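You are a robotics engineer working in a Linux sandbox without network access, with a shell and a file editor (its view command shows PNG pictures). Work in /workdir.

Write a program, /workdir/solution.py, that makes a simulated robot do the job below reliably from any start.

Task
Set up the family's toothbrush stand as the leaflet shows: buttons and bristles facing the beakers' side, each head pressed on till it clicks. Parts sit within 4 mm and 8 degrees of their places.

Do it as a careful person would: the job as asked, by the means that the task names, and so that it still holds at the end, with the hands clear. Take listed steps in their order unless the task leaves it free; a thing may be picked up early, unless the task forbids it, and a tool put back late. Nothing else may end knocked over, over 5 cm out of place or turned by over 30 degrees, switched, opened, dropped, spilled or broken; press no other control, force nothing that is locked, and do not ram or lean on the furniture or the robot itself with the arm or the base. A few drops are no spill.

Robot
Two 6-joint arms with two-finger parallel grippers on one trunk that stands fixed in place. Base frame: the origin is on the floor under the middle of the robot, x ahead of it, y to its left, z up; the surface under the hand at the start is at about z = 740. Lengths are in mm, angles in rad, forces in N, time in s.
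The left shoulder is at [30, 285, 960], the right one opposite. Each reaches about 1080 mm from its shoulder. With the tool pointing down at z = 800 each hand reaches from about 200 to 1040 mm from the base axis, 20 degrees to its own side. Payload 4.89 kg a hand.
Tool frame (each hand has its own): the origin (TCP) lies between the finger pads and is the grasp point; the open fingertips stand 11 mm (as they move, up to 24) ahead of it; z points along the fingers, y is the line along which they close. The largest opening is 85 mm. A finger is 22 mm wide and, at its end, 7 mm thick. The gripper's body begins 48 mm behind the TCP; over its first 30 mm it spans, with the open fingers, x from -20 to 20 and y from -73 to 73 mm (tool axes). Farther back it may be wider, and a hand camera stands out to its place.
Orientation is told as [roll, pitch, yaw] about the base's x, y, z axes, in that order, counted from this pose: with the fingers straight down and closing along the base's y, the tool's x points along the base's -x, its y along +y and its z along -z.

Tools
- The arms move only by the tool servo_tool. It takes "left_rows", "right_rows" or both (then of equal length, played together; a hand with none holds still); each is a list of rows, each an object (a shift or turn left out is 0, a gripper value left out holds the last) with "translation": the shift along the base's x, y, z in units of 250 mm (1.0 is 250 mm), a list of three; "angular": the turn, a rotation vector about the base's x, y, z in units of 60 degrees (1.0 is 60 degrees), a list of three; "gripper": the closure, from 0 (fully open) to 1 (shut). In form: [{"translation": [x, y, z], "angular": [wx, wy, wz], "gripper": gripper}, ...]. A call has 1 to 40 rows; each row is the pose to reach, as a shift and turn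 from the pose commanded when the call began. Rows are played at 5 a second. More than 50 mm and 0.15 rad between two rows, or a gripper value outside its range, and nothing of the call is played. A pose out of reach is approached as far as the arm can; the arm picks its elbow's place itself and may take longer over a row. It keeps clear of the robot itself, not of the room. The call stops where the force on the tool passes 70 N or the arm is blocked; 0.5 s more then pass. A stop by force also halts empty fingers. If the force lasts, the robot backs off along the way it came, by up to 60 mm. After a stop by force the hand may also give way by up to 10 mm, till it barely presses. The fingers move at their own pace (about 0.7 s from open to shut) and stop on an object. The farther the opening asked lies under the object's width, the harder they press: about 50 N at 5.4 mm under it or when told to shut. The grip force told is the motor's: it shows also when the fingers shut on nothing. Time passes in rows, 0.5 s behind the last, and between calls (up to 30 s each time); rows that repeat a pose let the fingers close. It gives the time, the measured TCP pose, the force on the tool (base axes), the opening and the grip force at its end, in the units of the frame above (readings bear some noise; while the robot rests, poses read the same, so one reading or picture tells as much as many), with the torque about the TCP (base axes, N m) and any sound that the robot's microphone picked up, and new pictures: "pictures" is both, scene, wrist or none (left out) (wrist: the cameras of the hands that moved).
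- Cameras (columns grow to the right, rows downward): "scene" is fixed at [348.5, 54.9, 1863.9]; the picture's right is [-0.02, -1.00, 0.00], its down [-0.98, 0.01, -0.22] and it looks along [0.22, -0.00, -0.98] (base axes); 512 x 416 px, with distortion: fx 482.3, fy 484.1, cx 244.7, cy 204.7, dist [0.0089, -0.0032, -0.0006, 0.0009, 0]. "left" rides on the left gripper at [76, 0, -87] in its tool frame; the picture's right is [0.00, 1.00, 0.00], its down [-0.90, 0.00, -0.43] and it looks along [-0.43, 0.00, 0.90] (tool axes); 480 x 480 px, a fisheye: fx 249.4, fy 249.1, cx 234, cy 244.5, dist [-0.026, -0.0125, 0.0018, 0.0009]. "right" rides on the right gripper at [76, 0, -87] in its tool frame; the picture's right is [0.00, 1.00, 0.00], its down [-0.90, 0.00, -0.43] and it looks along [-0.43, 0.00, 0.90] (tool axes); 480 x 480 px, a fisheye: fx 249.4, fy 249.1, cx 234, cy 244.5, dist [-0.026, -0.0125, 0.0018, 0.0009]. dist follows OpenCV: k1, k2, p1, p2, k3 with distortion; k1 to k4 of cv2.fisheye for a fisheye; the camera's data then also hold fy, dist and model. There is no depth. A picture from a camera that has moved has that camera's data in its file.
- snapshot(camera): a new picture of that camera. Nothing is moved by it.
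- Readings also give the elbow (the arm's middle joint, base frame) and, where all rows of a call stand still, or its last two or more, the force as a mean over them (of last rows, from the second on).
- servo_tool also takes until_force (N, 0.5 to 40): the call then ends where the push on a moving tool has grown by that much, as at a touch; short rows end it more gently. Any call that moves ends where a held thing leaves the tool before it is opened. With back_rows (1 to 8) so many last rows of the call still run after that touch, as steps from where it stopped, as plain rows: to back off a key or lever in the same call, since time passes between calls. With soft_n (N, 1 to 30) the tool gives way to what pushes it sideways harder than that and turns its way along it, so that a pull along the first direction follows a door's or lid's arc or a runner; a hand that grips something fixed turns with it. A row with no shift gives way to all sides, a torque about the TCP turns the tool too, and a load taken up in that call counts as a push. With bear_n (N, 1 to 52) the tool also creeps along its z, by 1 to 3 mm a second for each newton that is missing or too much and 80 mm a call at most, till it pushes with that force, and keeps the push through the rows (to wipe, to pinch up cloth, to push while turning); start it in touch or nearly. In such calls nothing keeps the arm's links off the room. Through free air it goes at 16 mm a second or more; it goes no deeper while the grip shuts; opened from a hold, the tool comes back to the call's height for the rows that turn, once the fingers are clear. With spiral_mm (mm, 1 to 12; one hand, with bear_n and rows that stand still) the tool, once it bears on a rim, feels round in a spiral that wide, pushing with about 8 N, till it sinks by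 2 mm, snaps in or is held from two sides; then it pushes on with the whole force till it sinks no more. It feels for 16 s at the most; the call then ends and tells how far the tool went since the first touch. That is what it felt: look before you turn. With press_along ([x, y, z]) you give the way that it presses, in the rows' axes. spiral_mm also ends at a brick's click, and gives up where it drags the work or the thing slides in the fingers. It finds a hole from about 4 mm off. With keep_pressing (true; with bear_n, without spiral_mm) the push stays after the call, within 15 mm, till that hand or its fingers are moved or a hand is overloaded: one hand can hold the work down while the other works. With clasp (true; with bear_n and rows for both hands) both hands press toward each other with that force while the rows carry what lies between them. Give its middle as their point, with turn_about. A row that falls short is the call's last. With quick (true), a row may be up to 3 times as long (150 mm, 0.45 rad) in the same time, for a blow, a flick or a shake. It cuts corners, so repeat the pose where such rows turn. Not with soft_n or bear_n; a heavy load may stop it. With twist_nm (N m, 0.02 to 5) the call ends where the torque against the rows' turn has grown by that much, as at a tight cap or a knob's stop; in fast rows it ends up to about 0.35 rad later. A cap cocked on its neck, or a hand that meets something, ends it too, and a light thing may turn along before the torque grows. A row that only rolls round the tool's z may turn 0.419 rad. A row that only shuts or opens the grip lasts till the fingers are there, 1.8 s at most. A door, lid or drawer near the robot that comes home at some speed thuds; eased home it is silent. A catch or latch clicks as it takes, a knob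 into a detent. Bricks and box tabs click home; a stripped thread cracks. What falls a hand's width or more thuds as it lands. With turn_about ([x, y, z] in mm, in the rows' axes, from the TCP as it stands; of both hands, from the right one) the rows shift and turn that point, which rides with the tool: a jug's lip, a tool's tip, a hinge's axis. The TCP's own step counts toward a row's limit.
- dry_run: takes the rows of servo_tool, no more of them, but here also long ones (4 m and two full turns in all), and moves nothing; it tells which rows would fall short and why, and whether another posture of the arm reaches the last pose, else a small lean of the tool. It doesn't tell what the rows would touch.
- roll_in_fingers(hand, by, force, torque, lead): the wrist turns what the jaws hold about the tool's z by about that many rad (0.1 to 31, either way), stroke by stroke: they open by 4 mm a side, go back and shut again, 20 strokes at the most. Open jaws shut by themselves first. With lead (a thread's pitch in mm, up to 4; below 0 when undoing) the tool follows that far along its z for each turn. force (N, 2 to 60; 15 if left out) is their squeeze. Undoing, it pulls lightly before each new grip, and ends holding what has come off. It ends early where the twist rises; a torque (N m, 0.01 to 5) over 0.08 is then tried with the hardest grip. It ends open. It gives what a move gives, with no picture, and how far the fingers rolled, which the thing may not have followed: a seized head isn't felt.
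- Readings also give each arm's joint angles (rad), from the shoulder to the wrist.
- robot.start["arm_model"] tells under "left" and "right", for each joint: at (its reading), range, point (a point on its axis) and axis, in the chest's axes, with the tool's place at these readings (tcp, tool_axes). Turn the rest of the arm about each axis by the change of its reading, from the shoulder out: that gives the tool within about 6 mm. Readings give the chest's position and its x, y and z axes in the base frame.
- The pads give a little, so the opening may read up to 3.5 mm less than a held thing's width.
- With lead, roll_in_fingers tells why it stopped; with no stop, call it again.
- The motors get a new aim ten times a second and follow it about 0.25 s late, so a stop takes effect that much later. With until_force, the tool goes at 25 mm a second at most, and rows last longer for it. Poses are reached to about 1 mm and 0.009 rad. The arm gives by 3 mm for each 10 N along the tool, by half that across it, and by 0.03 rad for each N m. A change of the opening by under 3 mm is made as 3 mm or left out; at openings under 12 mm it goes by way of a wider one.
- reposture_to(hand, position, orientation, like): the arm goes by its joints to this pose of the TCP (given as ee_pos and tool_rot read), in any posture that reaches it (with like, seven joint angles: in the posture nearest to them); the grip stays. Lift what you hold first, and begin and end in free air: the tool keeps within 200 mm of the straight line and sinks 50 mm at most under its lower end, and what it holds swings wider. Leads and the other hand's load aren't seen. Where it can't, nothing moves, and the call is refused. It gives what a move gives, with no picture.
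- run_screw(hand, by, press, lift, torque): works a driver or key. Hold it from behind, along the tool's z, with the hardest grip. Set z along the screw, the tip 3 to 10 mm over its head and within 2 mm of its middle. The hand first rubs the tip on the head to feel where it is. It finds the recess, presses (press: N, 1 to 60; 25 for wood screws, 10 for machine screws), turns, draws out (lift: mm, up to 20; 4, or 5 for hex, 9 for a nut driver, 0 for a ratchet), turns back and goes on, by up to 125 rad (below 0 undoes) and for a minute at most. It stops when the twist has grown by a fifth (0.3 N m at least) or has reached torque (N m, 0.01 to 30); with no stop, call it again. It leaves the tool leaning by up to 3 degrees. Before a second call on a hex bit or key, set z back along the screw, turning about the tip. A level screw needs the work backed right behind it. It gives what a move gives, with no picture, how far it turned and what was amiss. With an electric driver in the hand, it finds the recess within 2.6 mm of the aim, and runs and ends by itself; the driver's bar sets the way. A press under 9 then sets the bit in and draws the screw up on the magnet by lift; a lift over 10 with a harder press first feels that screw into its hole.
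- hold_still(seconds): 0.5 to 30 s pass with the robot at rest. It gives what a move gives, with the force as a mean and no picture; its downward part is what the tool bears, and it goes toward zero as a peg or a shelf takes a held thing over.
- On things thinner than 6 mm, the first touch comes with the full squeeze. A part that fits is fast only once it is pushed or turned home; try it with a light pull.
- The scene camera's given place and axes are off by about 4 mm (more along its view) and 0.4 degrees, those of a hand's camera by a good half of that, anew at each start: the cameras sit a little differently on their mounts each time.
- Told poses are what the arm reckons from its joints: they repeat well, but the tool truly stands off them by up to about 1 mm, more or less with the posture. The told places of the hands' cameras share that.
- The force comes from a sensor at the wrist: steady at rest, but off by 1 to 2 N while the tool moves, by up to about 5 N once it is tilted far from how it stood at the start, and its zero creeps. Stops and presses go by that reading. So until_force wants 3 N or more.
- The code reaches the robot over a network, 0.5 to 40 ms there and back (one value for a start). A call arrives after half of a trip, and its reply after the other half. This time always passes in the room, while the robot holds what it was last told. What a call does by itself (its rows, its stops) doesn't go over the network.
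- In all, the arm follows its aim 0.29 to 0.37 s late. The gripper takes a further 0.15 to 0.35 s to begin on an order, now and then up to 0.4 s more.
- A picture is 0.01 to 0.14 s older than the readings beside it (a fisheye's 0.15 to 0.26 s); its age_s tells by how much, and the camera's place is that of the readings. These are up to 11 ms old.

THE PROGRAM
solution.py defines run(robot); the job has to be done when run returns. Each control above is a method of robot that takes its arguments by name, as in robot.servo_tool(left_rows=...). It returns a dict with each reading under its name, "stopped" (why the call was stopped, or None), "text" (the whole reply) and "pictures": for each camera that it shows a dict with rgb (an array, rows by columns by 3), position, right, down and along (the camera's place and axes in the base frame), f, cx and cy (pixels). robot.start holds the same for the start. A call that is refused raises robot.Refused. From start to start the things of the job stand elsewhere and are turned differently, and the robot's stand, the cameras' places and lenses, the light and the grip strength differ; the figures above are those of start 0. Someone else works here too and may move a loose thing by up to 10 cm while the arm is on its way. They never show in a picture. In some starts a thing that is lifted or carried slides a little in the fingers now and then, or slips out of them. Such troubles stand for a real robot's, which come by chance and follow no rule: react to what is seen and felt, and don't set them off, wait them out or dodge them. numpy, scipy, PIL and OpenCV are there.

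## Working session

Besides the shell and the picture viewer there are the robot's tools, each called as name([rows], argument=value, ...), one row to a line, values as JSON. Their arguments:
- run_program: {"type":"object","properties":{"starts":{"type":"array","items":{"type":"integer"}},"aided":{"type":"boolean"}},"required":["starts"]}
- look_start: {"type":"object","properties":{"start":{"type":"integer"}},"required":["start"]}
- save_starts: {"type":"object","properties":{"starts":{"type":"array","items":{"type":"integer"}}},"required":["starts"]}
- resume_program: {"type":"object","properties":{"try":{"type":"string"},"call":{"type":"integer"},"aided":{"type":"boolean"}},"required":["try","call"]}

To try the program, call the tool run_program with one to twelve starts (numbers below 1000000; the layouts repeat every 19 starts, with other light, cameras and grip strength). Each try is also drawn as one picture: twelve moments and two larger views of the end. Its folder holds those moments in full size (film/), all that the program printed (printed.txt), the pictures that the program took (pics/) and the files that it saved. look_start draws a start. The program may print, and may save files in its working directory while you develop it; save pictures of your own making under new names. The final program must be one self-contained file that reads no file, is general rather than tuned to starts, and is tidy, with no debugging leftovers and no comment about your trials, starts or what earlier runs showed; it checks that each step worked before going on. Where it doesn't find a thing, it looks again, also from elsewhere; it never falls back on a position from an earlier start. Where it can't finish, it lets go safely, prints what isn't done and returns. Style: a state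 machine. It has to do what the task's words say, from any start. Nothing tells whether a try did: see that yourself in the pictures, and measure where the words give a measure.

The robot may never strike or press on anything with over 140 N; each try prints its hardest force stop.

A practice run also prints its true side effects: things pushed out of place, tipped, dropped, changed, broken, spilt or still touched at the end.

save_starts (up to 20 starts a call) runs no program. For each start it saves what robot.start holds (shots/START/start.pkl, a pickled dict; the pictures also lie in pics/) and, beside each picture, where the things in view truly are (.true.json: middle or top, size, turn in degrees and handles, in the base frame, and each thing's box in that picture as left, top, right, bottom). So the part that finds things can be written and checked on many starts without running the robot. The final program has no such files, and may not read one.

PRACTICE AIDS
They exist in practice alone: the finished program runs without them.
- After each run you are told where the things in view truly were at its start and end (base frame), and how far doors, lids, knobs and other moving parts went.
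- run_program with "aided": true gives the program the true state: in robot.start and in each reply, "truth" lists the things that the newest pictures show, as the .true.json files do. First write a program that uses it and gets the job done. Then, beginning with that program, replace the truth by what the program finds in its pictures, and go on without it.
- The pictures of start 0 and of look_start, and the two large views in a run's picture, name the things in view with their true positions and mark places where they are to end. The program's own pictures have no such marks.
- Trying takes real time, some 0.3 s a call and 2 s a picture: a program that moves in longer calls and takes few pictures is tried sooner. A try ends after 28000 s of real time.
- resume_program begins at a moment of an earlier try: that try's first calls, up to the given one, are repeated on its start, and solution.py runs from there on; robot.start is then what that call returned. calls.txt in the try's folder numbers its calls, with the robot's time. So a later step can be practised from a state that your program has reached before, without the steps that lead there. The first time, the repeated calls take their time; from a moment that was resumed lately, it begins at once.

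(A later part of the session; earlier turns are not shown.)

```bash
cd /workdir && cat src/machine.py
```

```text
# ---------------------------------------------------------------- the state machine

class State(Enum):
    SURVEY = auto()         # look the whole table over and find every thing
    CHOOSE = auto()         # take the next open step, with a hand and a grip for it
    APPROACH = auto()       # bring the open hand over the part and see that all is still in place
    GRASP = auto()
    GAUGE = auto()          # measure over the bare table how the part sits in the fingers
    CARRY = auto()
    ALIGN = auto()          # look at the part and its place together, and bring the one over the other
    INSERT = auto()
    SETTLE = auto()
    RELEASE = auto()
    CLICK = auto()
    VERIFY = auto()
    RECOVER = auto()        # get the hand clear after any trouble
    FINISH = auto()
    DONE = auto()


SURVEY_SPOTS = {1: [(520, 440), (740, 440), (740, 150), (520, 130)],
                -1: [(520, -50), (740, -110), (740, -300), (520, -300)]}
SURVEY_VARIANTS = [(0, 0, 0), (0, -50, 70), (-30, 50, -70), (-60, 0, 150)]      # shift in x and y, turn in degrees
CALIBRATION_TURNS = {1: (-90, 70), -1: (-60, 100)}
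SIGHT = 42.0                # from this high over its place a held part doesn't hide it
CLICK_FORCE = 58.0
MAX_TRIES, MAX_TROUBLES, MAX_GAUGINGS = 6, 12, 6
# the sideways offsets at which a part is offered to its place; it is measured afresh between the lists
FEELING = [[(0, 0), *outline(1.3, 1.3, count=6)]] * 2 + [[(0, 0), *outline(2.5, 2.5, count=10)]]
SWINGS = [0.0] + [side * angle for angle in (0.1, 0.2, 0.35, 0.5, 0.7) for side in (1, -1)]     # between the pads
# the stages of tipping the hood in: how far a corner is inside its place, how high it is, and if the hood leans on it
TIPPING = [(3, 10, 1), (3, 4, 1), (-1.3, 4, 1), (-1.3, 4, 0), (0, 3, 0)]


def is_astray(thing, off):
    """Whether a part that is this far off its seat has to be set again."""
    turned = abs(yaw_of(off)) if thing.shape.symmetry else 0
    leans = tilt_of(off) > (2.4 if thing.shape is HOOD else 7) * DEG
    return norm(apply(off, thing.shape.middle) - thing.shape.middle) > 5 or turned > 7 * DEG or leans


class Job:
    """One method for each state; each returns the state that follows."""

    def __init__(self, robot):
        self.hands = {hand.side: hand for hand in (Hand(robot, "left"), Hand(robot, "right"))}
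        self.scene = Scene()
        self.hand = self.step = self.plan = None
        self.tries = collections.Counter()
        self.searches = 0           # surveys since the last step was done
        self.troubles = 0
        self.misses = 0             # times that the held part missed its place
        self.mishaps = 0            # troubles with the held part
        self.gauged = 0             # times that it was measured since it was taken up
        self.inspected = False

    # ------------------------------------------------------------ moving about

    def way(self, hand, goal, lowest=TRAVEL_HEIGHT):
        blocks = self.scene.obstacles(hand.side, self.hands[-hand.side].aim, hand.load)
        return route(hand.side, hand.aim, goal, hand.balls, blocks, lowest)

    def travel(self, hand, goal, lowest=TRAVEL_HEIGHT, **options):
        path = self.way(hand, goal, lowest)
        if path is None:
            raise Trouble(f"the {hand.name} hand finds no free way")
        hand.follow(*path, **options)

    def park(self, hand):
        if norm((hand.aim - PARK[hand.side])[:3, 3]) > 10:
            self.travel(hand, PARK[hand.side], MAX_HEIGHT)

    def look_from(self, hand, tools):
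        """Views from those of the poses that the hand can get to, with the other hand out of the way."""
        self.park(self.hands[-hand.side])
        views = []
        for tool in tools:
            path = self.way(hand, within_reach(hand.side, tool[None])[0])
            if path:
                hand.follow(*path, look=True, gap=None if hand.load else FULL_GAP)
                views.append(hand.view().without(hand.load, hand.held))
        return views

    # ------------------------------------------------------------ the states

    def survey(self):
        scene = self.scene
        dx, dy, yaw = SURVEY_VARIANTS[self.searches % len(SURVEY_VARIANTS)]
        self.searches += 1
        hands = sorted(self.hands.values(), key=lambda hand: -hand.aim[0, 3])
        hands = [hand for hand in hands if hand.load is None or hand.calibrated]
        views = [hand.view() for hand in hands if hand.picture and not scene.room]
        for hand in hands:
            views += self.look_from(hand, [tool_down(x + dx, y + dy, MAX_HEIGHT, yaw * DEG) for x, y in SURVEY_SPOTS[hand.side]])
        scene.find_stand(views)
        if not scene.stand.found:
            return State.SURVEY if self.searches <= len(SURVEY_VARIANTS) else State.RECOVER
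        for hand in hands[::-1]:
            if not hand.calibrated:
                self.calibrate(hand, [view for view in views if view.hand is hand])
        load = self.hand and self.hand.load
        scene.update(views, load)
        log("found", [(t.name, t.pose[:3, 3].round(1).tolist(), round(yaw_of(t.pose) / DEG)) for t in scene.known])  # dbg
        return State.CARRY if load else State.CHOOSE

    def calibrate(self, hand, views):
        stand = self.scene.stand
        x, y = stand.pose[:2, 3]
        views += self.look_from(hand, [tool_down(min(x, 740), y, 1030, yaw * DEG) for yaw in CALIBRATION_TURNS[hand.side]])
        result = calibrate(hand, stand, views, self.scene.blocks(stand))
        log("calibrated", hand.name, round(result.share, 2), result.pose[:2, 3], (inverse(CAMERA_MOUNT) @ hand.mount)[:3, 3])  # dbg
        if not result.good:
            hand.mount = CAMERA_MOUNT
            raise Trouble(f"the {hand.name} camera doesn't show the stand clearly")
        hand.calibrated = True
        stand.put(result.pose)

    def choose(self):
        scene = self.scene
        for step in scene.open_steps:
            if step.base is None or self.tries[step] >= MAX_TRIES:
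                continue
            self.step, self.plan = scene.choose(step)
            if self.plan:
                self.tries[step] += 1
                self.hand, self.inspected = self.hands[self.plan.side], False
                log("==", self.step.name, self.hand.name, self.plan.grip.turns[0], round(self.plan.cost, 1), round(tilt_of(self.plan.grasp @ DOWN) / DEG))  # dbg
                return State.APPROACH
            if self.searches <= len(SURVEY_VARIANTS):
                return State.SURVEY
            self.tries[step] = MAX_TRIES
        if self.inspected:
            return State.FINISH
        self.inspected = True
        return State.SURVEY

    def approach(self):
        hand, plan, thing = self.hand, self.plan, self.plan.thing
        self.park(self.hands[-hand.side])
        pick = thing.pose @ plan.grasp
        path = self.way(hand, shifted(pick, UP * free_lift(thing, thing.pose, pick)))
        if path is None:
            raise Trouble(f"there is no free way to the {thing.name}")
        across, down = split_at_descent(path)
        hand.follow(*across)
        hand.set_gap(plan.grip.release if thing.base is self.scene.stand else plan.grip.opening, look=True)
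        self.check_round(thing, hand.view())
        hand.follow(*down, look=True)
        view = hand.view()
        self.check_round(thing, view)
        if not self.scene.refine(thing, view):
            raise Trouble(f"the {thing.name} can't be made out")
        hand.trim(view)
        return State.GRASP

    def check_round(self, target, view):
        moved = self.scene.moved(view, target)
        if moved:
            raise Trouble(f"the {moved.name} is not where it was")

    def grasp(self):
        hand, plan, thing, grip = self.hand, self.plan, self.plan.thing, self.plan.grip
        pick = thing.pose @ plan.grasp
        hand.move(shifted(pick, UP * (hand.aim - pick)[2, 3]), 6)
        if hand.touch(pick, 6, 5) and (hand.aim - pick)[2, 3] > 2:
            raise Trouble(f"the fingers meet something on their way down to the {thing.name}")
        for tighter in (0, 1.3, 2.6):
            hand.set_gap(grip.width - grip.squeeze - tighter, look=True)
            log("grip", round(hand.gap, 1), hand.squeeze, hand.force)  # dbg
            if hand.squeeze > 9:
                break
            hand.set_gap(grip.release)
        if not hand.is_holding or hand.gap > grip.width + 2:
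            raise Trouble(f"the fingers don't hold the {thing.name} as they should")
        view = hand.view()
        hand.load, hand.held = thing, between_pads(thing, inverse(view.tool) @ thing.pose, plan)
        self.locate_load(view, (2, 0.5, 0.02, 0.002, 0.002, 0.02))
        unsure = tilt_of(thing.pose) > 10 * DEG or block_distance(self.scene.stand.blocks(), thing.pose[None, :3, 3])[0] < 2
        lift = self.scene.lift_off(thing)
        self.scene.forget(thing)
        self.misses = self.mishaps = self.gauged = 0
        hand.heard = ""
        hand.move(shifted(hand.aim, UP * lift), 6)
        return State.GAUGE if unsure else State.CARRY

    def locate_load(self, view, spread, starts=()):
        """Measures how the thing sits in the fingers.

        The spread is its leeway along the pads, across them and upward; a start is a rise and a swing to try from.
        """
        hand = self.hand
        T = view.tool @ hand.held
        across = hand.held[1, :3]
        frame = T @ pose(z=self.plan.grip.height, yaw=np.arctan2(-across[0], across[1]))
        starts = [nudge(frame, np.array([0, 0, 0, 0, swing, 0])) @ shifted(T, UP * rise) for rise, swing in starts]
        result = refit(hand.load, T, view, self.scene.blocks(hand.load), spread, frame, -1, starts)
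        keep(view, hand.load, T, result.pose, self.scene)  # dbg
        hand.held = inverse(view.tool) @ result.pose

    def slide(self, view):
        self.check_load()
        return slide_of(self.hand.load, view.tool @ self.hand.held, view, self.scene.blocks(self.hand.load))

    def hold_over_table(self, hand, tools, height, **options):
        """Takes the load over a bare spot, with the hand turned as in the first of these poses that it can keep."""
        for tool in tools:
            corners = apply(tool @ hand.held, hand.load.shape.corners)
            foot = np.r_[corners[:, :2].mean(0), corners[:, 2].min()]
            for spot in self.scene.free_spots(hand.load, 12, hand.aim[:2, 3]):
                goal = shifted(tool, spot + UP * height - foot)
                path = Posture(hand.side, goal[None]).reachable[0] and self.way(hand, goal, 0)
                if path and path[1][-1] > 12:
                    hand.follow(*path, **options)
                    return True
        return False

    def gauge(self):
        """Over the white stand a held part's outline can't be trusted, so it is measured against the table's grey."""
        hand = self.hand
        self.gauged += 1
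        if self.gauged > MAX_GAUGINGS:
            self.mishaps += 2
            raise Trouble(f"the {hand.load.name} doesn't keep still in the fingers")
        if self.hold_over_table(hand, [self.over_seat(0), hand.aim], 45, look=True):
            view = hand.view()
            rise, _ = self.slide(view)
            self.locate_load(view, (0.5, 0.1, 3, 0.001, 0.04, 0.003), list(itertools.product((0, rise), SWINGS))[1:])
        return State.CARRY

    def check_load(self):
        if not self.hand.is_holding:
            raise Trouble(f"the {self.hand.load.name} has slipped out of the fingers")

    @property
    def seated(self):
        """Where the part is to end."""
        return self.step.goal @ pose(yaw=self.plan.spin)

    def over_seat(self, height, aside=0.0):
        """The tool's pose that has the part at this height over its seat."""
        return shifted(self.seated @ pose(z=height) @ inverse(self.hand.held), np.zeros(3) + aside)

    @property
    def height(self):
        return (self.hand.pose - self.over_seat(0))[2, 3]

    def carry(self):
        hand, step = self.hand, self.step
        self.park(self.hands[-hand.side])
        self.check_load()
        goal = within_reach(hand.side, self.over_seat(max(step.hover + 4, step.entry + SIGHT))[None])[0]
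        path = self.way(hand, goal, 0)
        if path is None:
            raise Trouble(f"there is no free way for the {hand.load.name}")
        hand.follow(*path, look=True)
        return State.ALIGN

    def align(self):
        hand, step = self.hand, self.step
        for look in range(3):
            view = hand.view()
            keep(view, hand.load, view.tool @ hand.held, view.tool @ hand.held, self.scene)  # dbg
            if self.slide(view)[1] > (0.3 if self.gauged else 0.12):
                hand.rise(step.hover + 4 - self.height)
                return State.GAUGE
            if step.base and not self.scene.refine(step.base, view.without(hand.load, hand.held), 0.12 if look else 0):
                raise Trouble(f"the {step.base.name} is not where it was")
            hand.trim(view)
            miss = inverse(self.seated) @ view.tool @ hand.held
            log("  miss", brief(miss))  # dbg
            if look == 2 or look and norm(miss[:2, 3]) < 1.2 and tilt_of(miss) < 1.2 * DEG:
                break
            hand.move(self.over_seat(max(step.entry + 5, miss[2, 3] - 5)), 5)
            if hand.touch(self.over_seat(step.entry + 5), 5, 5, look=True):
                return self.after_miss()
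        return State.INSERT

    def insert(self):
        hand, step = self.hand, self.step
        for offset in FEELING[self.misses]:
            aside = self.seated[:3, :2] @ offset
            hand.move(self.over_seat(step.entry + 3, aside), 4)
            hand.tare()
            tipped = step.shape is HOOD and step.base is not None
            if tipped and not self.tip_in():
                break
            met = (not tipped and hand.touch(self.over_seat(step.entry - 5, aside), 4, 1.5)
                   or hand.touch(self.over_seat(-5 if step.base else -15, aside), 4, 2.5))
            self.check_load()
            log("  insert", np.round(offset, 1), met, round(self.height, 1), "of", step.entry, hand.force)  # dbg
            if met and (step.base is None or self.height < step.entry - 3.5):
                return State.SETTLE
            if not met or tipped or self.height > step.entry + 3:
                break
            hand.move(self.over_seat(step.entry + 3, aside), 4)
        return self.after_miss()

    def tip_in(self):
        """Dips a corner of the hood into the recess, lays it against the walls and levels the hood there."""
        hand = self.hand
        ways = []
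        for x, y in ((1, 1), (-1, 1), (1, -1), (-1, -1)):
            corner = HOOD.corners.max(0) * [x, y, 0]
            ways.append([self.step.goal @ pose(*corner + [-x * inside, -y * inside, height])
                         @ turn(-y * leans * 6 * DEG, x * leans * 3.5 * DEG) @ pose(*-corner)
                         @ pose(yaw=self.plan.spin) @ inverse(hand.held) for inside, height, leans in TIPPING])
        leaning = np.array(ways)[:, 2]
        room = clearance(hand.side, leaning, hand_balls(round(hand.gap)), self.scene.obstacles(hand.side, PARK[-hand.side]))
        cost = ramp(room, 10, 0) + ramp(Posture(hand.side, leaning).stretch, 798, 815) + [0, 0, 0.3, 0.3]
        for stage, tool in enumerate(ways[cost.argmin()]):
            stopped = hand.touch(tool, 6, 2)
            log("  tip", cost.argmin(), stage, stopped, hand.force, brief(inverse(tool) @ hand.pose))  # dbg
            if stopped and stage < 2:
                return False
        return True

    def after_miss(self):
        self.misses += 1
        self.hand.rise(self.step.hover + 4 - self.height)
        if self.misses == len(FEELING):
            self.mishaps += 2
            raise Trouble(f"the {self.hand.load.name} doesn't go into its place")
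        return State.GAUGE

    def push(self, limit, is_home):
        """Pushes down in small steps, giving way to the side, till the part is home or the force is reached."""
        hand = self.hand
        for _ in range(25):
            if is_home() or hand.force[2] > limit:
                break
            down = np.clip(0.4 * (limit - hand.force[2]) + 1, 2, 4)
            hand.move(shifted(hand.aim, [*np.clip(0.1 * hand.force[:2], -0.6, 0.6), -down]), 2.5)
            log("  push", hand.pose[:3, 3], hand.force, hand.heard)  # dbg
        for _ in range(4):
            if hand.force[2] > 4:
                hand.move(shifted(hand.aim, UP * 0.5 * hand.force[2]), 5)

    def settle(self):
        """Sees the part all the way down; a head goes as far as its catch."""
        if self.step.clicks:
            self.push(15, lambda: self.height < 9)
        elif self.step.base:
            self.push(7, lambda: self.height < 2.5)
            if self.height > 3:
                return self.after_miss()
        return State.RELEASE

    def release(self):
        hand, thing = self.hand, self.hand.load
        thing.put(hand.pose @ hand.held, self.step.base)
        self.step.stray, hand.load = thing, None
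        hand.set_gap(self.plan.grip.release)
        hand.rise(free_lift(thing, thing.pose, hand.aim), look=True)
        return State.CLICK if self.step.clicks else State.VERIFY

    def click(self):
        """Presses the head home with the shut fingertips."""
        hand, head = self.hand, self.plan.thing
        for _ in range(3):
            if "snap" in hand.heard:
                return State.VERIFY
            self.scene.refine(head, hand.view(), 0.1)
            lean = hand.aim[2, 0]
            tip = [-10.5 * np.sign(lean) * (abs(lean) > 0.07), 0, fingertip(0)]
            onto = shifted(hand.aim, apply(head.pose, UP * HEAD_LENGTH) - apply(hand.aim, tip))
            hand.move(shifted(onto, UP * 8), 6, gap=0)
            hand.set_gap(0)
            hand.tare()
            if hand.touch(shifted(onto, -UP * 12), 4, 2.5):
                log("  click from", (hand.pose - onto)[:3, 3])  # dbg
                self.push(CLICK_FORCE, lambda: "snap" in hand.heard or (hand.pose - onto)[2, 3] < -self.step.entry)
            hand.move(shifted(onto, UP * 12), 6)
            hand.set_gap(self.plan.grip.release, look=True)
        if "snap" not in hand.heard:
            self.tries[self.step] = MAX_TRIES
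            raise Trouble(f"the {self.step.name} doesn't click")
        return State.VERIFY

    def verify(self):
        step, thing = self.step, self.plan.thing
        view, blocks = self.hand.view(), self.scene.blocks(thing)
        frame = self.seated @ pose(*thing.shape.middle)
        result = refit(thing, self.seated, view, blocks, (1, 1, 1, 0.03, 0.03, 0.05), frame, 0.05)
        keep(view, thing, self.seated, result.pose, self.scene)  # dbg
        off = inverse(self.seated) @ result.pose
        log("  verify", brief(off), support(thing, [result.pose], [view], blocks), self.hand.heard)  # dbg
        thing.put(result.pose, step.base)
        if result.share < 0.3 and self.scene.is_gone(thing, [view]):
            self.scene.forget(thing)
            raise Trouble(f"the {thing.name} has not stayed in its place")
        turned = self.seated @ pose(yaw=np.pi)
        backwards = thing.shape is HANDLE and np.diff(front_votes(thing, [self.seated, turned], [view], blocks))[0] > 0.03
        if backwards:
            thing.put(turned, step.base)
        if backwards or not step.clicks and result.share > 0.7 and is_astray(thing, off):
            print(f"The {thing.name} doesn't sit right.")
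            return State.CHOOSE
        thing.put(self.seated, step.base)
        step.thing, step.stray = thing, None
        self.searches = 0
        return State.CHOOSE

    def recover(self):
        self.troubles += 1
        if self.troubles > MAX_TROUBLES:
            return State.FINISH
        hand = self.hand
        if hand:
            self.scene.failed[self.plan.key] += 1
            if not hand.is_holding:
                hand.load = None
            elif hand.load is None:
                hand.set_gap(hand.gap + 8)
            hand.rise(60)
            if hand.load:
                self.mishaps += 1
                self.misses = 0
                if self.mishaps > 2:
                    self.put_down(hand)
        return State.SURVEY

    def put_down(self, hand):
        """Sets what the hand holds on a free spot of the table, or else where the hand is, and lets go."""
        thing = hand.load
        self.hold_over_table(hand, [self.over_seat(0), hand.aim], 30)
        foot = apply(hand.aim @ hand.held, thing.shape.corners)[:, 2].min()
        hand.touch(shifted(hand.aim, UP * (TABLE - 15 - foot)), 4, 3)
        hand.load = None
        hand.set_gap(hand.gap + 10)
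        hand.rise(free_lift(thing, hand.pose @ hand.held, hand.aim) + 10)

    def finish(self):
        undone = [step.name for step in self.scene.open_steps]
        print("Not done: " + ", ".join(undone) if undone else "The toothbrush stand is set up.")
        for hand in sorted(self.hands.values(), key=lambda hand: hand is not self.hand):
            if hand.load and hand.is_holding:
                self.put_down(hand)
            self.park(hand)
        return State.DONE


def run(robot):
    job = Job(robot)
    state = State.SURVEY
    while state is not State.DONE:
        try:
            state = getattr(job, state.name.lower())()
        except (Trouble, robot.Refused) as trouble:
            print(f"{state.name.capitalize()}: {trouble}")
            state = State.DONE if state is State.FINISH else State.RECOVER
```

run_program(starts=[10,11,12,14,15,16,17,18])

```text
start 10: the program ran to its end; ended at 1144 s after 507 calls; force stops 0; side effects: none; picture: runs/015_start10/film.png
truly, at the start (base frame, mm): toothbrush stand middle [717.0, 89.0, 760.0], turned -108.0 degrees; pink toothbrush handle middle [731.0, 459.0, 819.0], turned -53.0 degrees; pink marker ring middle [578.0, 167.0, 744.0], turned 171.0 degrees; head cover middle [510.0, 48.0, 753.0], turned -52.0 degrees; blue toothbrush handle middle [642.0, 341.0, 819.0], turned -90.0 degrees; blue marker ring middle [463.0, -185.0, 744.0], turned -34.0 degrees; head cover middle [560.0, 239.0, 753.0], turned -14.0 degrees; green toothbrush handle middle [770.0, 400.0, 819.0], turned -48.0 degrees; green marker ring middle [462.0, -36.0, 744.0], turned -124.0 degrees; head cover middle [463.0, 212.0, 753.0], turned -133.0 degrees; purple rinsing beaker middle [501.0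, 499.0, 780.0], turned -111.0 degrees; teal rinsing beaker middle [646.0, 500.0, 780.0], turned -163.0 degrees; clear hood middle [648.0, -416.0, 779.0], turned 34.0 degrees; red toothpaste tube middle [573.0, -199.0, 806.0], turned -68.0 degrees; brush head middle [700.0, -112.0, 788.0], turned -104.0 degrees; brush head middle [689.0, -157.0, 788.0], turned -104.0 degrees
truly, at the end (base frame, mm): toothbrush stand middle [717.0, 89.0, 760.0], turned -108.0 degrees; pink toothbrush handle middle [786.0, 176.0, 827.0], turned -108.0 degrees; pink marker ring middle [787.0, 176.0, 882.0], turned 179.0 degrees; head cover middle [762.0, 121.0, 945.0], turned -109.0 degrees; blue toothbrush handle middle [767.0, 119.0, 827.0], turned -108.0 degrees; blue marker ring middle [767.0, 119.0, 882.0], turned -32.0 degrees; head cover middle [743.0, 64.0, 945.0], turned 71.0 degrees; green toothbrush handle middle [749.0, 62.0, 827.0], turned -108.0 degrees; green marker ring middle [748.0, 62.0, 882.0], turned -124.0 degrees; head cover middle [781.0, 177.0, 945.0], turned -109.0 degrees; purple rinsing beaker middle [721.0, 197.0, 788.0], turned -110.0 degrees; teal rinsing beaker middle [697.0, 126.0, 788.0], turned -169.0 degrees; clear hood middle [539.0, -507.0, 760.0], turned -110.0 degrees; red toothpaste tube middle [721.0, -19.0, 814.0], turned -106.0 degrees; brush head middle [783.0, 177.0, 921.0], turned -109.0 degrees; brush head middle [764.0, 120.0, 921.0], turned -108.0 degrees
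[80] Approach: the blue ring is not where it was
[290] Approach: the tube is not where it was
[338] Carry: the right arm stopped in row 6 (right hand): the held thing left the tool; the commanded pose is now the measured one
[355] Grasp: the fingers don't hold the hood as they should
[373] Grasp: the fingers don't hold the hood as they should
[391] Grasp: the fingers don't hold the hood as they should
[410] Grasp: the fingers don't hold the hood as they should
[428] Grasp: the fingers don't hold the hood as they should
[472] Approach: the tube is not where it was
[506] Not done: hood

start 11: the program ran to its end; ended at 1000 s after 425 calls; force stops 0; side effects: none; picture: runs/015_start11/film.png
truly, at the start (base frame, mm): toothbrush stand middle [768.0, 219.0, 760.0], turned 11.0 degrees; pink toothbrush handle middle [640.0, 466.0, 819.0], turned -86.0 degrees; pink marker ring middle [519.0, 214.0, 744.0], turned 92.0 degrees; head cover middle [393.0, 241.0, 753.0], turned -60.0 degrees; blue toothbrush handle middle [666.0, 382.0, 819.0], turned -66.0 degrees; blue marker ring middle [472.0, -288.0, 744.0], turned -57.0 degrees; head cover middle [542.0, 416.0, 753.0], turned 126.0 degrees; green toothbrush handle middle [776.0, 374.0, 819.0], turned -114.0 degrees; green marker ring middle [407.0, -59.0, 744.0], turned 77.0 degrees; head cover middle [833.0, 543.0, 753.0], turned 62.0 degrees; purple rinsing beaker middle [459.0, 425.0, 780.0], turned 104.0 degrees; teal rinsing beaker middle [622.0, 572.0, 780.0], turned 129.0 degrees; clear hood middle [552.0, -251.0, 779.0], turned 148.0 degrees; red toothpaste tube middle [682.0, 39.0, 806.0], turned 101.0 degrees; brush head middle [471.0, 44.0, 788.0], turned -81.0 degrees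; brush head middle [478.0, -1.0, 788.0], turned -81.0 degrees
truly, at the end (base frame, mm): toothbrush stand middle [768.0, 219.0, 760.0], turned 11.0 degrees; pink toothbrush handle middle [658.0, 236.0, 827.0], turned 11.0 degrees; pink marker ring middle [657.0, 236.0, 882.0], turned 93.0 degrees; head cover middle [718.0, 244.0, 945.0], turned 11.0 degrees; blue toothbrush handle middle [716.0, 248.0, 827.0], turned 12.0 degrees; blue marker ring middle [716.0, 248.0, 882.0], turned -54.0 degrees; head cover middle [659.0, 231.0, 945.0], turned -168.0 degrees; green toothbrush handle middle [775.0, 259.0, 827.0], turned 12.0 degrees; head cover middle [787.0, 545.0, 750.0], turned -37.0 degrees; purple rinsing beaker middle [672.0, 170.0, 788.0], turned 111.0 degrees; teal rinsing beaker middle [746.0, 184.0, 788.0], turned 130.0 degrees; clear hood middle [860.0, 207.0, 802.0], turned -169.0 degrees; red toothpaste tube middle [858.0, 275.0, 814.0], turned 12.0 degrees; brush head middle [658.0, 233.0, 921.0], turned 11.0 degrees; brush head middle [717.0, 245.0, 921.0], turned 11.0 degrees; brush head middle [776.0, 256.0, 921.0], turned 11.0 degrees
[205] Carry: the left arm stopped in row 4 (left hand): the held thing left the tool; the commanded pose is now the measured one
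[424] Not done: cover on the green handle

start 12: the program ran to its end; ended at 828 s after 386 calls; force stops 0; side effects: none; picture: runs/015_start12/film.png
truly, at the start (base frame, mm): toothbrush stand middle [585.0, 10.0, 760.0], turned -98.0 degrees; pink toothbrush handle middle [725.0, 438.0, 819.0], turned -114.0 degrees; pink marker ring middle [745.0, -441.0, 744.0], turned 52.0 degrees; head cover middle [527.0, 410.0, 753.0], turned -163.0 degrees; blue toothbrush handle middle [722.0, 141.0, 819.0], turned -129.0 degrees; blue marker ring middle [831.0, -283.0, 744.0], turned 58.0 degrees; head cover middle [435.0, 355.0, 753.0], turned -38.0 degrees; green toothbrush handle middle [716.0, 377.0, 819.0], turned -121.0 degrees; green marker ring middle [718.0, -229.0, 744.0], turned 17.0 degrees; head cover middle [459.0, 140.0, 753.0], turned -57.0 degrees; purple rinsing beaker middle [629.0, 422.0, 780.0], turned 113.0 degrees; teal rinsing beaker middle [483.0, 236.0, 780.0], turned -101.0 degrees; clear hood middle [497.0, -420.0, 779.0], turned 141.0 degrees; red toothpaste tube middle [757.0, 81.0, 806.0], turned 164.0 degrees; brush head middle [598.0, -183.0, 788.0], turned -94.0 degrees; brush head middle [595.0, -229.0, 788.0], turned -94.0 degrees
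truly, at the end (base frame, mm): toothbrush stand middle [585.0, 10.0, 760.0], turned -98.0 degrees; pink toothbrush handle middle [639.0, 108.0, 827.0], turned -99.0 degrees; pink marker ring middle [638.0, 108.0, 882.0], turned 57.0 degrees; head cover middle [615.0, -10.0, 945.0], turned -99.0 degrees; blue toothbrush handle middle [629.0, 48.0, 827.0], turned -98.0 degrees; blue marker ring middle [629.0, 49.0, 882.0], turned 51.0 degrees; head cover middle [624.0, 49.0, 945.0], turned -99.0 degrees; green toothbrush handle middle [621.0, -11.0, 827.0], turned -99.0 degrees; green marker ring middle [621.0, -11.0, 882.0], turned 12.0 degrees; head cover middle [633.0, 108.0, 945.0], turned -99.0 degrees; purple rinsing beaker middle [570.0, 117.0, 788.0], turned 114.0 degrees; teal rinsing beaker middle [559.0, 42.0, 788.0], turned -105.0 degrees; clear hood middle [543.0, -73.0, 802.0], turned 81.0 degrees; red toothpaste tube middle [609.0, -95.0, 814.0], turned 79.0 degrees; brush head middle [626.0, 49.0, 921.0], turned -98.0 degrees; brush head middle [618.0, -11.0, 921.0], turned -98.0 degrees
[385] The toothbrush stand is set up.

start 14: the program ran to its end; ended at 841 s after 373 calls; force stops 0; side effects: none; picture: runs/015_start14/film.png
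truly, at the start (base frame, mm): toothbrush stand middle [711.0, 79.0, 760.0], turned 53.0 degrees; pink toothbrush handle middle [819.0, 321.0, 819.0], turned -113.0 degrees; pink marker ring middle [501.0, 203.0, 744.0], turned -119.0 degrees; head cover middle [513.0, 280.0, 753.0], turned -170.0 degrees; blue toothbrush handle middle [666.0, 357.0, 819.0], turned -81.0 degrees; blue marker ring middle [785.0, -240.0, 744.0], turned -17.0 degrees; head cover middle [554.0, 354.0, 753.0], turned -156.0 degrees; green toothbrush handle middle [789.0, 419.0, 819.0], turned -94.0 degrees; green marker ring middle [488.0, -205.0, 744.0], turned 28.0 degrees; head cover middle [932.0, 456.0, 753.0], turned -102.0 degrees; purple rinsing beaker middle [536.0, 474.0, 780.0], turned 112.0 degrees; teal rinsing beaker middle [502.0, 131.0, 780.0], turned -29.0 degrees; clear hood middle [834.0, -247.0, 779.0], turned -84.0 degrees; red toothpaste tube middle [775.0, -134.0, 806.0], turned 7.0 degrees; brush head middle [576.0, -180.0, 788.0], turned -71.0 degrees; brush head middle [591.0, -224.0, 788.0], turned -71.0 degrees
truly, at the end (base frame, mm): toothbrush stand middle [711.0, 79.0, 760.0], turned 53.0 degrees; pink toothbrush handle middle [617.0, 19.0, 827.0], turned 51.0 degrees; pink marker ring middle [617.0, 19.0, 882.0], turned -113.0 degrees; head cover middle [657.0, 63.0, 945.0], turned -127.0 degrees; blue toothbrush handle middle [654.0, 66.0, 827.0], turned 53.0 degrees; blue marker ring middle [653.0, 66.0, 882.0], turned -16.0 degrees; head cover middle [622.0, 15.0, 945.0], turned -127.0 degrees; green toothbrush handle middle [690.0, 114.0, 827.0], turned 53.0 degrees; green marker ring middle [690.0, 114.0, 882.0], turned 18.0 degrees; head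 cover middle [694.0, 110.0, 945.0], turned -127.0 degrees; purple rinsing beaker middle [673.0, -22.0, 788.0], turned 111.0 degrees; teal rinsing beaker middle [719.0, 37.0, 788.0], turned -33.0 degrees; clear hood middle [788.0, 130.0, 802.0], turned -128.0 degrees; red toothpaste tube middle [741.0, 182.0, 814.0], turned -128.0 degrees; brush head middle [776.0, 118.0, 798.0], turned 53.0 degrees; brush head middle [797.0, 146.0, 797.0], turned 53.0 degrees
[372] The toothbrush stand is set up.

start 15: the program ran to its end; ended at 784 s after 376 calls; force stops 0; side effects: none; picture: runs/015_start15/film.png
truly, at the start (base frame, mm): toothbrush stand middle [737.0, 63.0, 760.0], turned -88.0 degrees; pink toothbrush handle middle [1007.0, 341.0, 819.0], turned -94.0 degrees; pink marker ring middle [694.0, -264.0, 744.0], turned 37.0 degrees; head cover middle [632.0, -48.0, 753.0], turned -55.0 degrees; blue toothbrush handle middle [919.0, 219.0, 819.0], turned -122.0 degrees; blue marker ring middle [736.0, -252.0, 744.0], turned 45.0 degrees; head cover middle [799.0, 330.0, 753.0], turned 151.0 degrees; green toothbrush handle middle [855.0, 243.0, 819.0], turned -76.0 degrees; green marker ring middle [624.0, -363.0, 744.0], turned 21.0 degrees; head cover middle [841.0, 167.0, 753.0], turned -22.0 degrees; purple rinsing beaker middle [931.0, 292.0, 780.0], turned -170.0 degrees; teal rinsing beaker middle [643.0, 340.0, 780.0], turned -45.0 degrees; clear hood middle [974.0, -196.0, 779.0], turned -175.0 degrees; red toothpaste tube middle [879.0, -11.0, 806.0], turned -95.0 degrees; brush head middle [879.0, -128.0, 788.0], turned -118.0 degrees; brush head middle [858.0, -169.0, 788.0], turned -118.0 degrees
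truly, at the end (base frame, mm): toothbrush stand middle [738.0, 63.0, 760.0], turned -88.0 degrees; pink toothbrush handle middle [772.0, 169.0, 827.0], turned -88.0 degrees; pink marker ring middle [772.0, 170.0, 882.0], turned 34.0 degrees; head cover middle [767.0, 169.0, 945.0], turned -89.0 degrees; blue toothbrush handle middle [774.0, 110.0, 827.0], turned -87.0 degrees; blue marker ring middle [774.0, 109.0, 882.0], turned 37.0 degrees; head cover middle [768.0, 110.0, 945.0], turned 91.0 degrees; green toothbrush handle middle [776.0, 49.0, 827.0], turned -88.0 degrees; green marker ring middle [776.0, 50.0, 882.0], turned 25.0 degrees; head cover middle [770.0, 48.0, 945.0], turned 91.0 degrees; purple rinsing beaker middle [704.0, 166.0, 788.0], turned -177.0 degrees; teal rinsing beaker middle [706.0, 91.0, 788.0], turned -44.0 degrees; clear hood middle [711.0, -26.0, 802.0], turned -88.0 degrees; red toothpaste tube middle [780.0, -35.0, 814.0], turned -90.0 degrees; brush head middle [769.0, 169.0, 921.0], turned -88.0 degrees; brush head middle [773.0, 49.0, 921.0], turned -87.0 degrees
[375] The toothbrush stand is set up.

start 16: the program ran to its end; ended at 865 s after 376 calls; force stops 0; side effects: none; picture: runs/015_start16/film.png
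truly, at the start (base frame, mm): toothbrush stand middle [650.0, 36.0, 760.0], turned 99.0 degrees; pink toothbrush handle middle [819.0, 442.0, 819.0], turned -98.0 degrees; pink marker ring middle [670.0, -151.0, 744.0], turned -114.0 degrees; head cover middle [665.0, 403.0, 753.0], turned 72.0 degrees; blue toothbrush handle middle [766.0, 225.0, 819.0], turned -132.0 degrees; blue marker ring middle [770.0, -271.0, 744.0], turned -15.0 degrees; head cover middle [914.0, 251.0, 753.0], turned 125.0 degrees; green toothbrush handle middle [965.0, 242.0, 819.0], turned -109.0 degrees; green marker ring middle [786.0, 13.0, 744.0], turned -171.0 degrees; head cover middle [603.0, 286.0, 753.0], turned -7.0 degrees; purple rinsing beaker middle [738.0, 360.0, 780.0], turned 146.0 degrees; teal rinsing beaker middle [934.0, 393.0, 780.0], turned -14.0 degrees; clear hood middle [880.0, -188.0, 779.0], turned -178.0 degrees; red toothpaste tube middle [809.0, -38.0, 806.0], turned 104.0 degrees; brush head middle [715.0, -225.0, 788.0], turned -89.0 degrees; brush head middle [715.0, -271.0, 788.0], turned -89.0 degrees
truly, at the end (base frame, mm): toothbrush stand middle [650.0, 36.0, 760.0], turned 99.0 degrees; pink toothbrush handle middle [630.0, -73.0, 827.0], turned 99.0 degrees; pink marker ring middle [629.0, -74.0, 882.0], turned -104.0 degrees; head cover middle [625.0, -14.0, 945.0], turned 99.0 degrees; blue toothbrush handle middle [620.0, -14.0, 827.0], turned 99.0 degrees; blue marker ring middle [620.0, -14.0, 882.0], turned -8.0 degrees; head cover middle [634.0, -72.0, 946.0], turned 99.0 degrees; green toothbrush handle middle [610.0, 45.0, 827.0], turned 99.0 degrees; green marker ring middle [610.0, 45.0, 882.0], turned -173.0 degrees; head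 cover middle [615.0, 46.0, 945.0], turned -81.0 degrees; purple rinsing beaker middle [697.0, -61.0, 788.0], turned 141.0 degrees; teal rinsing beaker middle [685.0, 13.0, 788.0], turned 26.0 degrees; clear hood middle [665.0, 128.0, 802.0], turned 99.0 degrees; red toothpaste tube middle [597.0, 129.0, 814.0], turned 98.0 degrees; brush head middle [633.0, -73.0, 922.0], turned 100.0 degrees; brush head middle [666.0, 110.0, 798.0], turned 99.0 degrees
[375] The toothbrush stand is set up.

start 17: the program ran to its end; ended at 876 s after 412 calls; force stops 0; side effects: none; picture: runs/015_start17/film.png
truly, at the start (base frame, mm): toothbrush stand middle [600.0, 33.0, 760.0], turned -179.0 degrees; pink toothbrush handle middle [722.0, 416.0, 819.0], turned -91.0 degrees; pink marker ring middle [713.0, -66.0, 744.0], turned 83.0 degrees; head cover middle [586.0, 187.0, 753.0], turned -140.0 degrees; blue toothbrush handle middle [679.0, 160.0, 819.0], turned -72.0 degrees; blue marker ring middle [770.0, -292.0, 744.0], turned -49.0 degrees; head cover middle [588.0, 353.0, 753.0], turned 69.0 degrees; green toothbrush handle middle [600.0, 282.0, 819.0], turned -50.0 degrees; green marker ring middle [780.0, -87.0, 744.0], turned 124.0 degrees; head cover middle [515.0, 362.0, 753.0], turned -143.0 degrees; purple rinsing beaker middle [646.0, 466.0, 780.0], turned -126.0 degrees; teal rinsing beaker middle [467.0, 244.0, 780.0], turned -166.0 degrees; clear hood middle [574.0, -128.0, 779.0], turned 122.0 degrees; red toothpaste tube middle [756.0, 173.0, 806.0], turned -91.0 degrees; brush head middle [490.0, -90.0, 788.0], turned -112.0 degrees; brush head middle [473.0, -133.0, 788.0], turned -112.0 degrees
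truly, at the end (base frame, mm): toothbrush stand middle [600.0, 33.0, 760.0], turned -179.0 degrees; pink toothbrush handle middle [705.0, -3.0, 827.0], turned -178.0 degrees; pink marker ring middle [706.0, -3.0, 882.0], turned 83.0 degrees; head cover middle [645.0, 1.0, 945.0], turned -179.0 degrees; blue toothbrush handle middle [646.0, -4.0, 827.0], turned -178.0 degrees; head cover middle [585.0, 0.0, 945.0], turned 0.0 degrees; green toothbrush handle middle [586.0, -6.0, 827.0], turned -178.0 degrees; green marker ring middle [586.0, -6.0, 882.0], turned 123.0 degrees; head cover middle [705.0, 3.0, 945.0], turned 180.0 degrees; purple rinsing beaker middle [702.0, 65.0, 788.0], turned -153.0 degrees; teal rinsing beaker middle [628.0, 64.0, 788.0], turned -160.0 degrees; clear hood middle [511.0, 61.0, 802.0], turned -179.0 degrees; red toothpaste tube middle [500.0, -7.0, 814.0], turned 178.0 degrees; brush head middle [586.0, -2.0, 921.0], turned -179.0 degrees; brush head middle [493.0, 59.0, 798.0], turned -179.0 degrees; brush head middle [529.0, 59.0, 798.0], turned -179.0 degrees
[411] The toothbrush stand is set up.

start 18: the program ran to its end; ended at 859 s after 404 calls; force stops 0; side effects: none; picture: runs/015_start18/film.png
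truly, at the start (base frame, mm): toothbrush stand middle [663.0, 134.0, 760.0], turned -77.0 degrees; pink toothbrush handle middle [907.0, 480.0, 819.0], turned -53.0 degrees; pink marker ring middle [531.0, 151.0, 744.0], turned 15.0 degrees; head cover middle [883.0, 160.0, 753.0], turned 85.0 degrees; blue toothbrush handle middle [746.0, 340.0, 819.0], turned -115.0 degrees; blue marker ring middle [738.0, -322.0, 744.0], turned -40.0 degrees; head cover middle [835.0, 419.0, 753.0], turned -158.0 degrees; green toothbrush handle middle [664.0, 444.0, 819.0], turned -98.0 degrees; green marker ring middle [862.0, 10.0, 744.0], turned -63.0 degrees; head cover middle [723.0, 439.0, 753.0], turned 143.0 degrees; purple rinsing beaker middle [868.0, 321.0, 780.0], turned 108.0 degrees; teal rinsing beaker middle [580.0, 345.0, 780.0], turned 147.0 degrees; clear hood middle [645.0, -365.0, 779.0], turned -118.0 degrees; red toothpaste tube middle [578.0, -140.0, 806.0], turned -13.0 degrees; brush head middle [667.0, -110.0, 788.0], turned -55.0 degrees; brush head middle [694.0, -147.0, 788.0], turned -55.0 degrees
truly, at the end (base frame, mm): toothbrush stand middle [663.0, 134.0, 760.0], turned -77.0 degrees; pink toothbrush handle middle [676.0, 245.0, 827.0], turned -77.0 degrees; pink marker ring middle [676.0, 245.0, 882.0], turned 19.0 degrees; head cover middle [671.0, 244.0, 945.0], turned 103.0 degrees; blue toothbrush handle middle [689.0, 187.0, 827.0], turned -77.0 degrees; blue marker ring middle [690.0, 187.0, 882.0], turned -45.0 degrees; head cover middle [698.0, 127.0, 945.0], turned -78.0 degrees; green toothbrush handle middle [703.0, 129.0, 827.0], turned -77.0 degrees; green marker ring middle [703.0, 129.0, 882.0], turned -60.0 degrees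; head cover middle [684.0, 185.0, 945.0], turned 104.0 degrees; purple rinsing beaker middle [609.0, 229.0, 788.0], turned 108.0 degrees; teal rinsing beaker middle [627.0, 155.0, 788.0], turned 159.0 degrees; clear hood middle [653.0, 42.0, 802.0], turned -77.0 degrees; red toothpaste tube middle [722.0, 45.0, 814.0], turned -75.0 degrees; brush head middle [673.0, 245.0, 922.0], turned -77.0 degrees; brush head middle [686.0, 186.0, 921.0], turned -77.0 degrees
[258] Approach: the tube is not where it was
[403] The toothbrush stand is set up.
```

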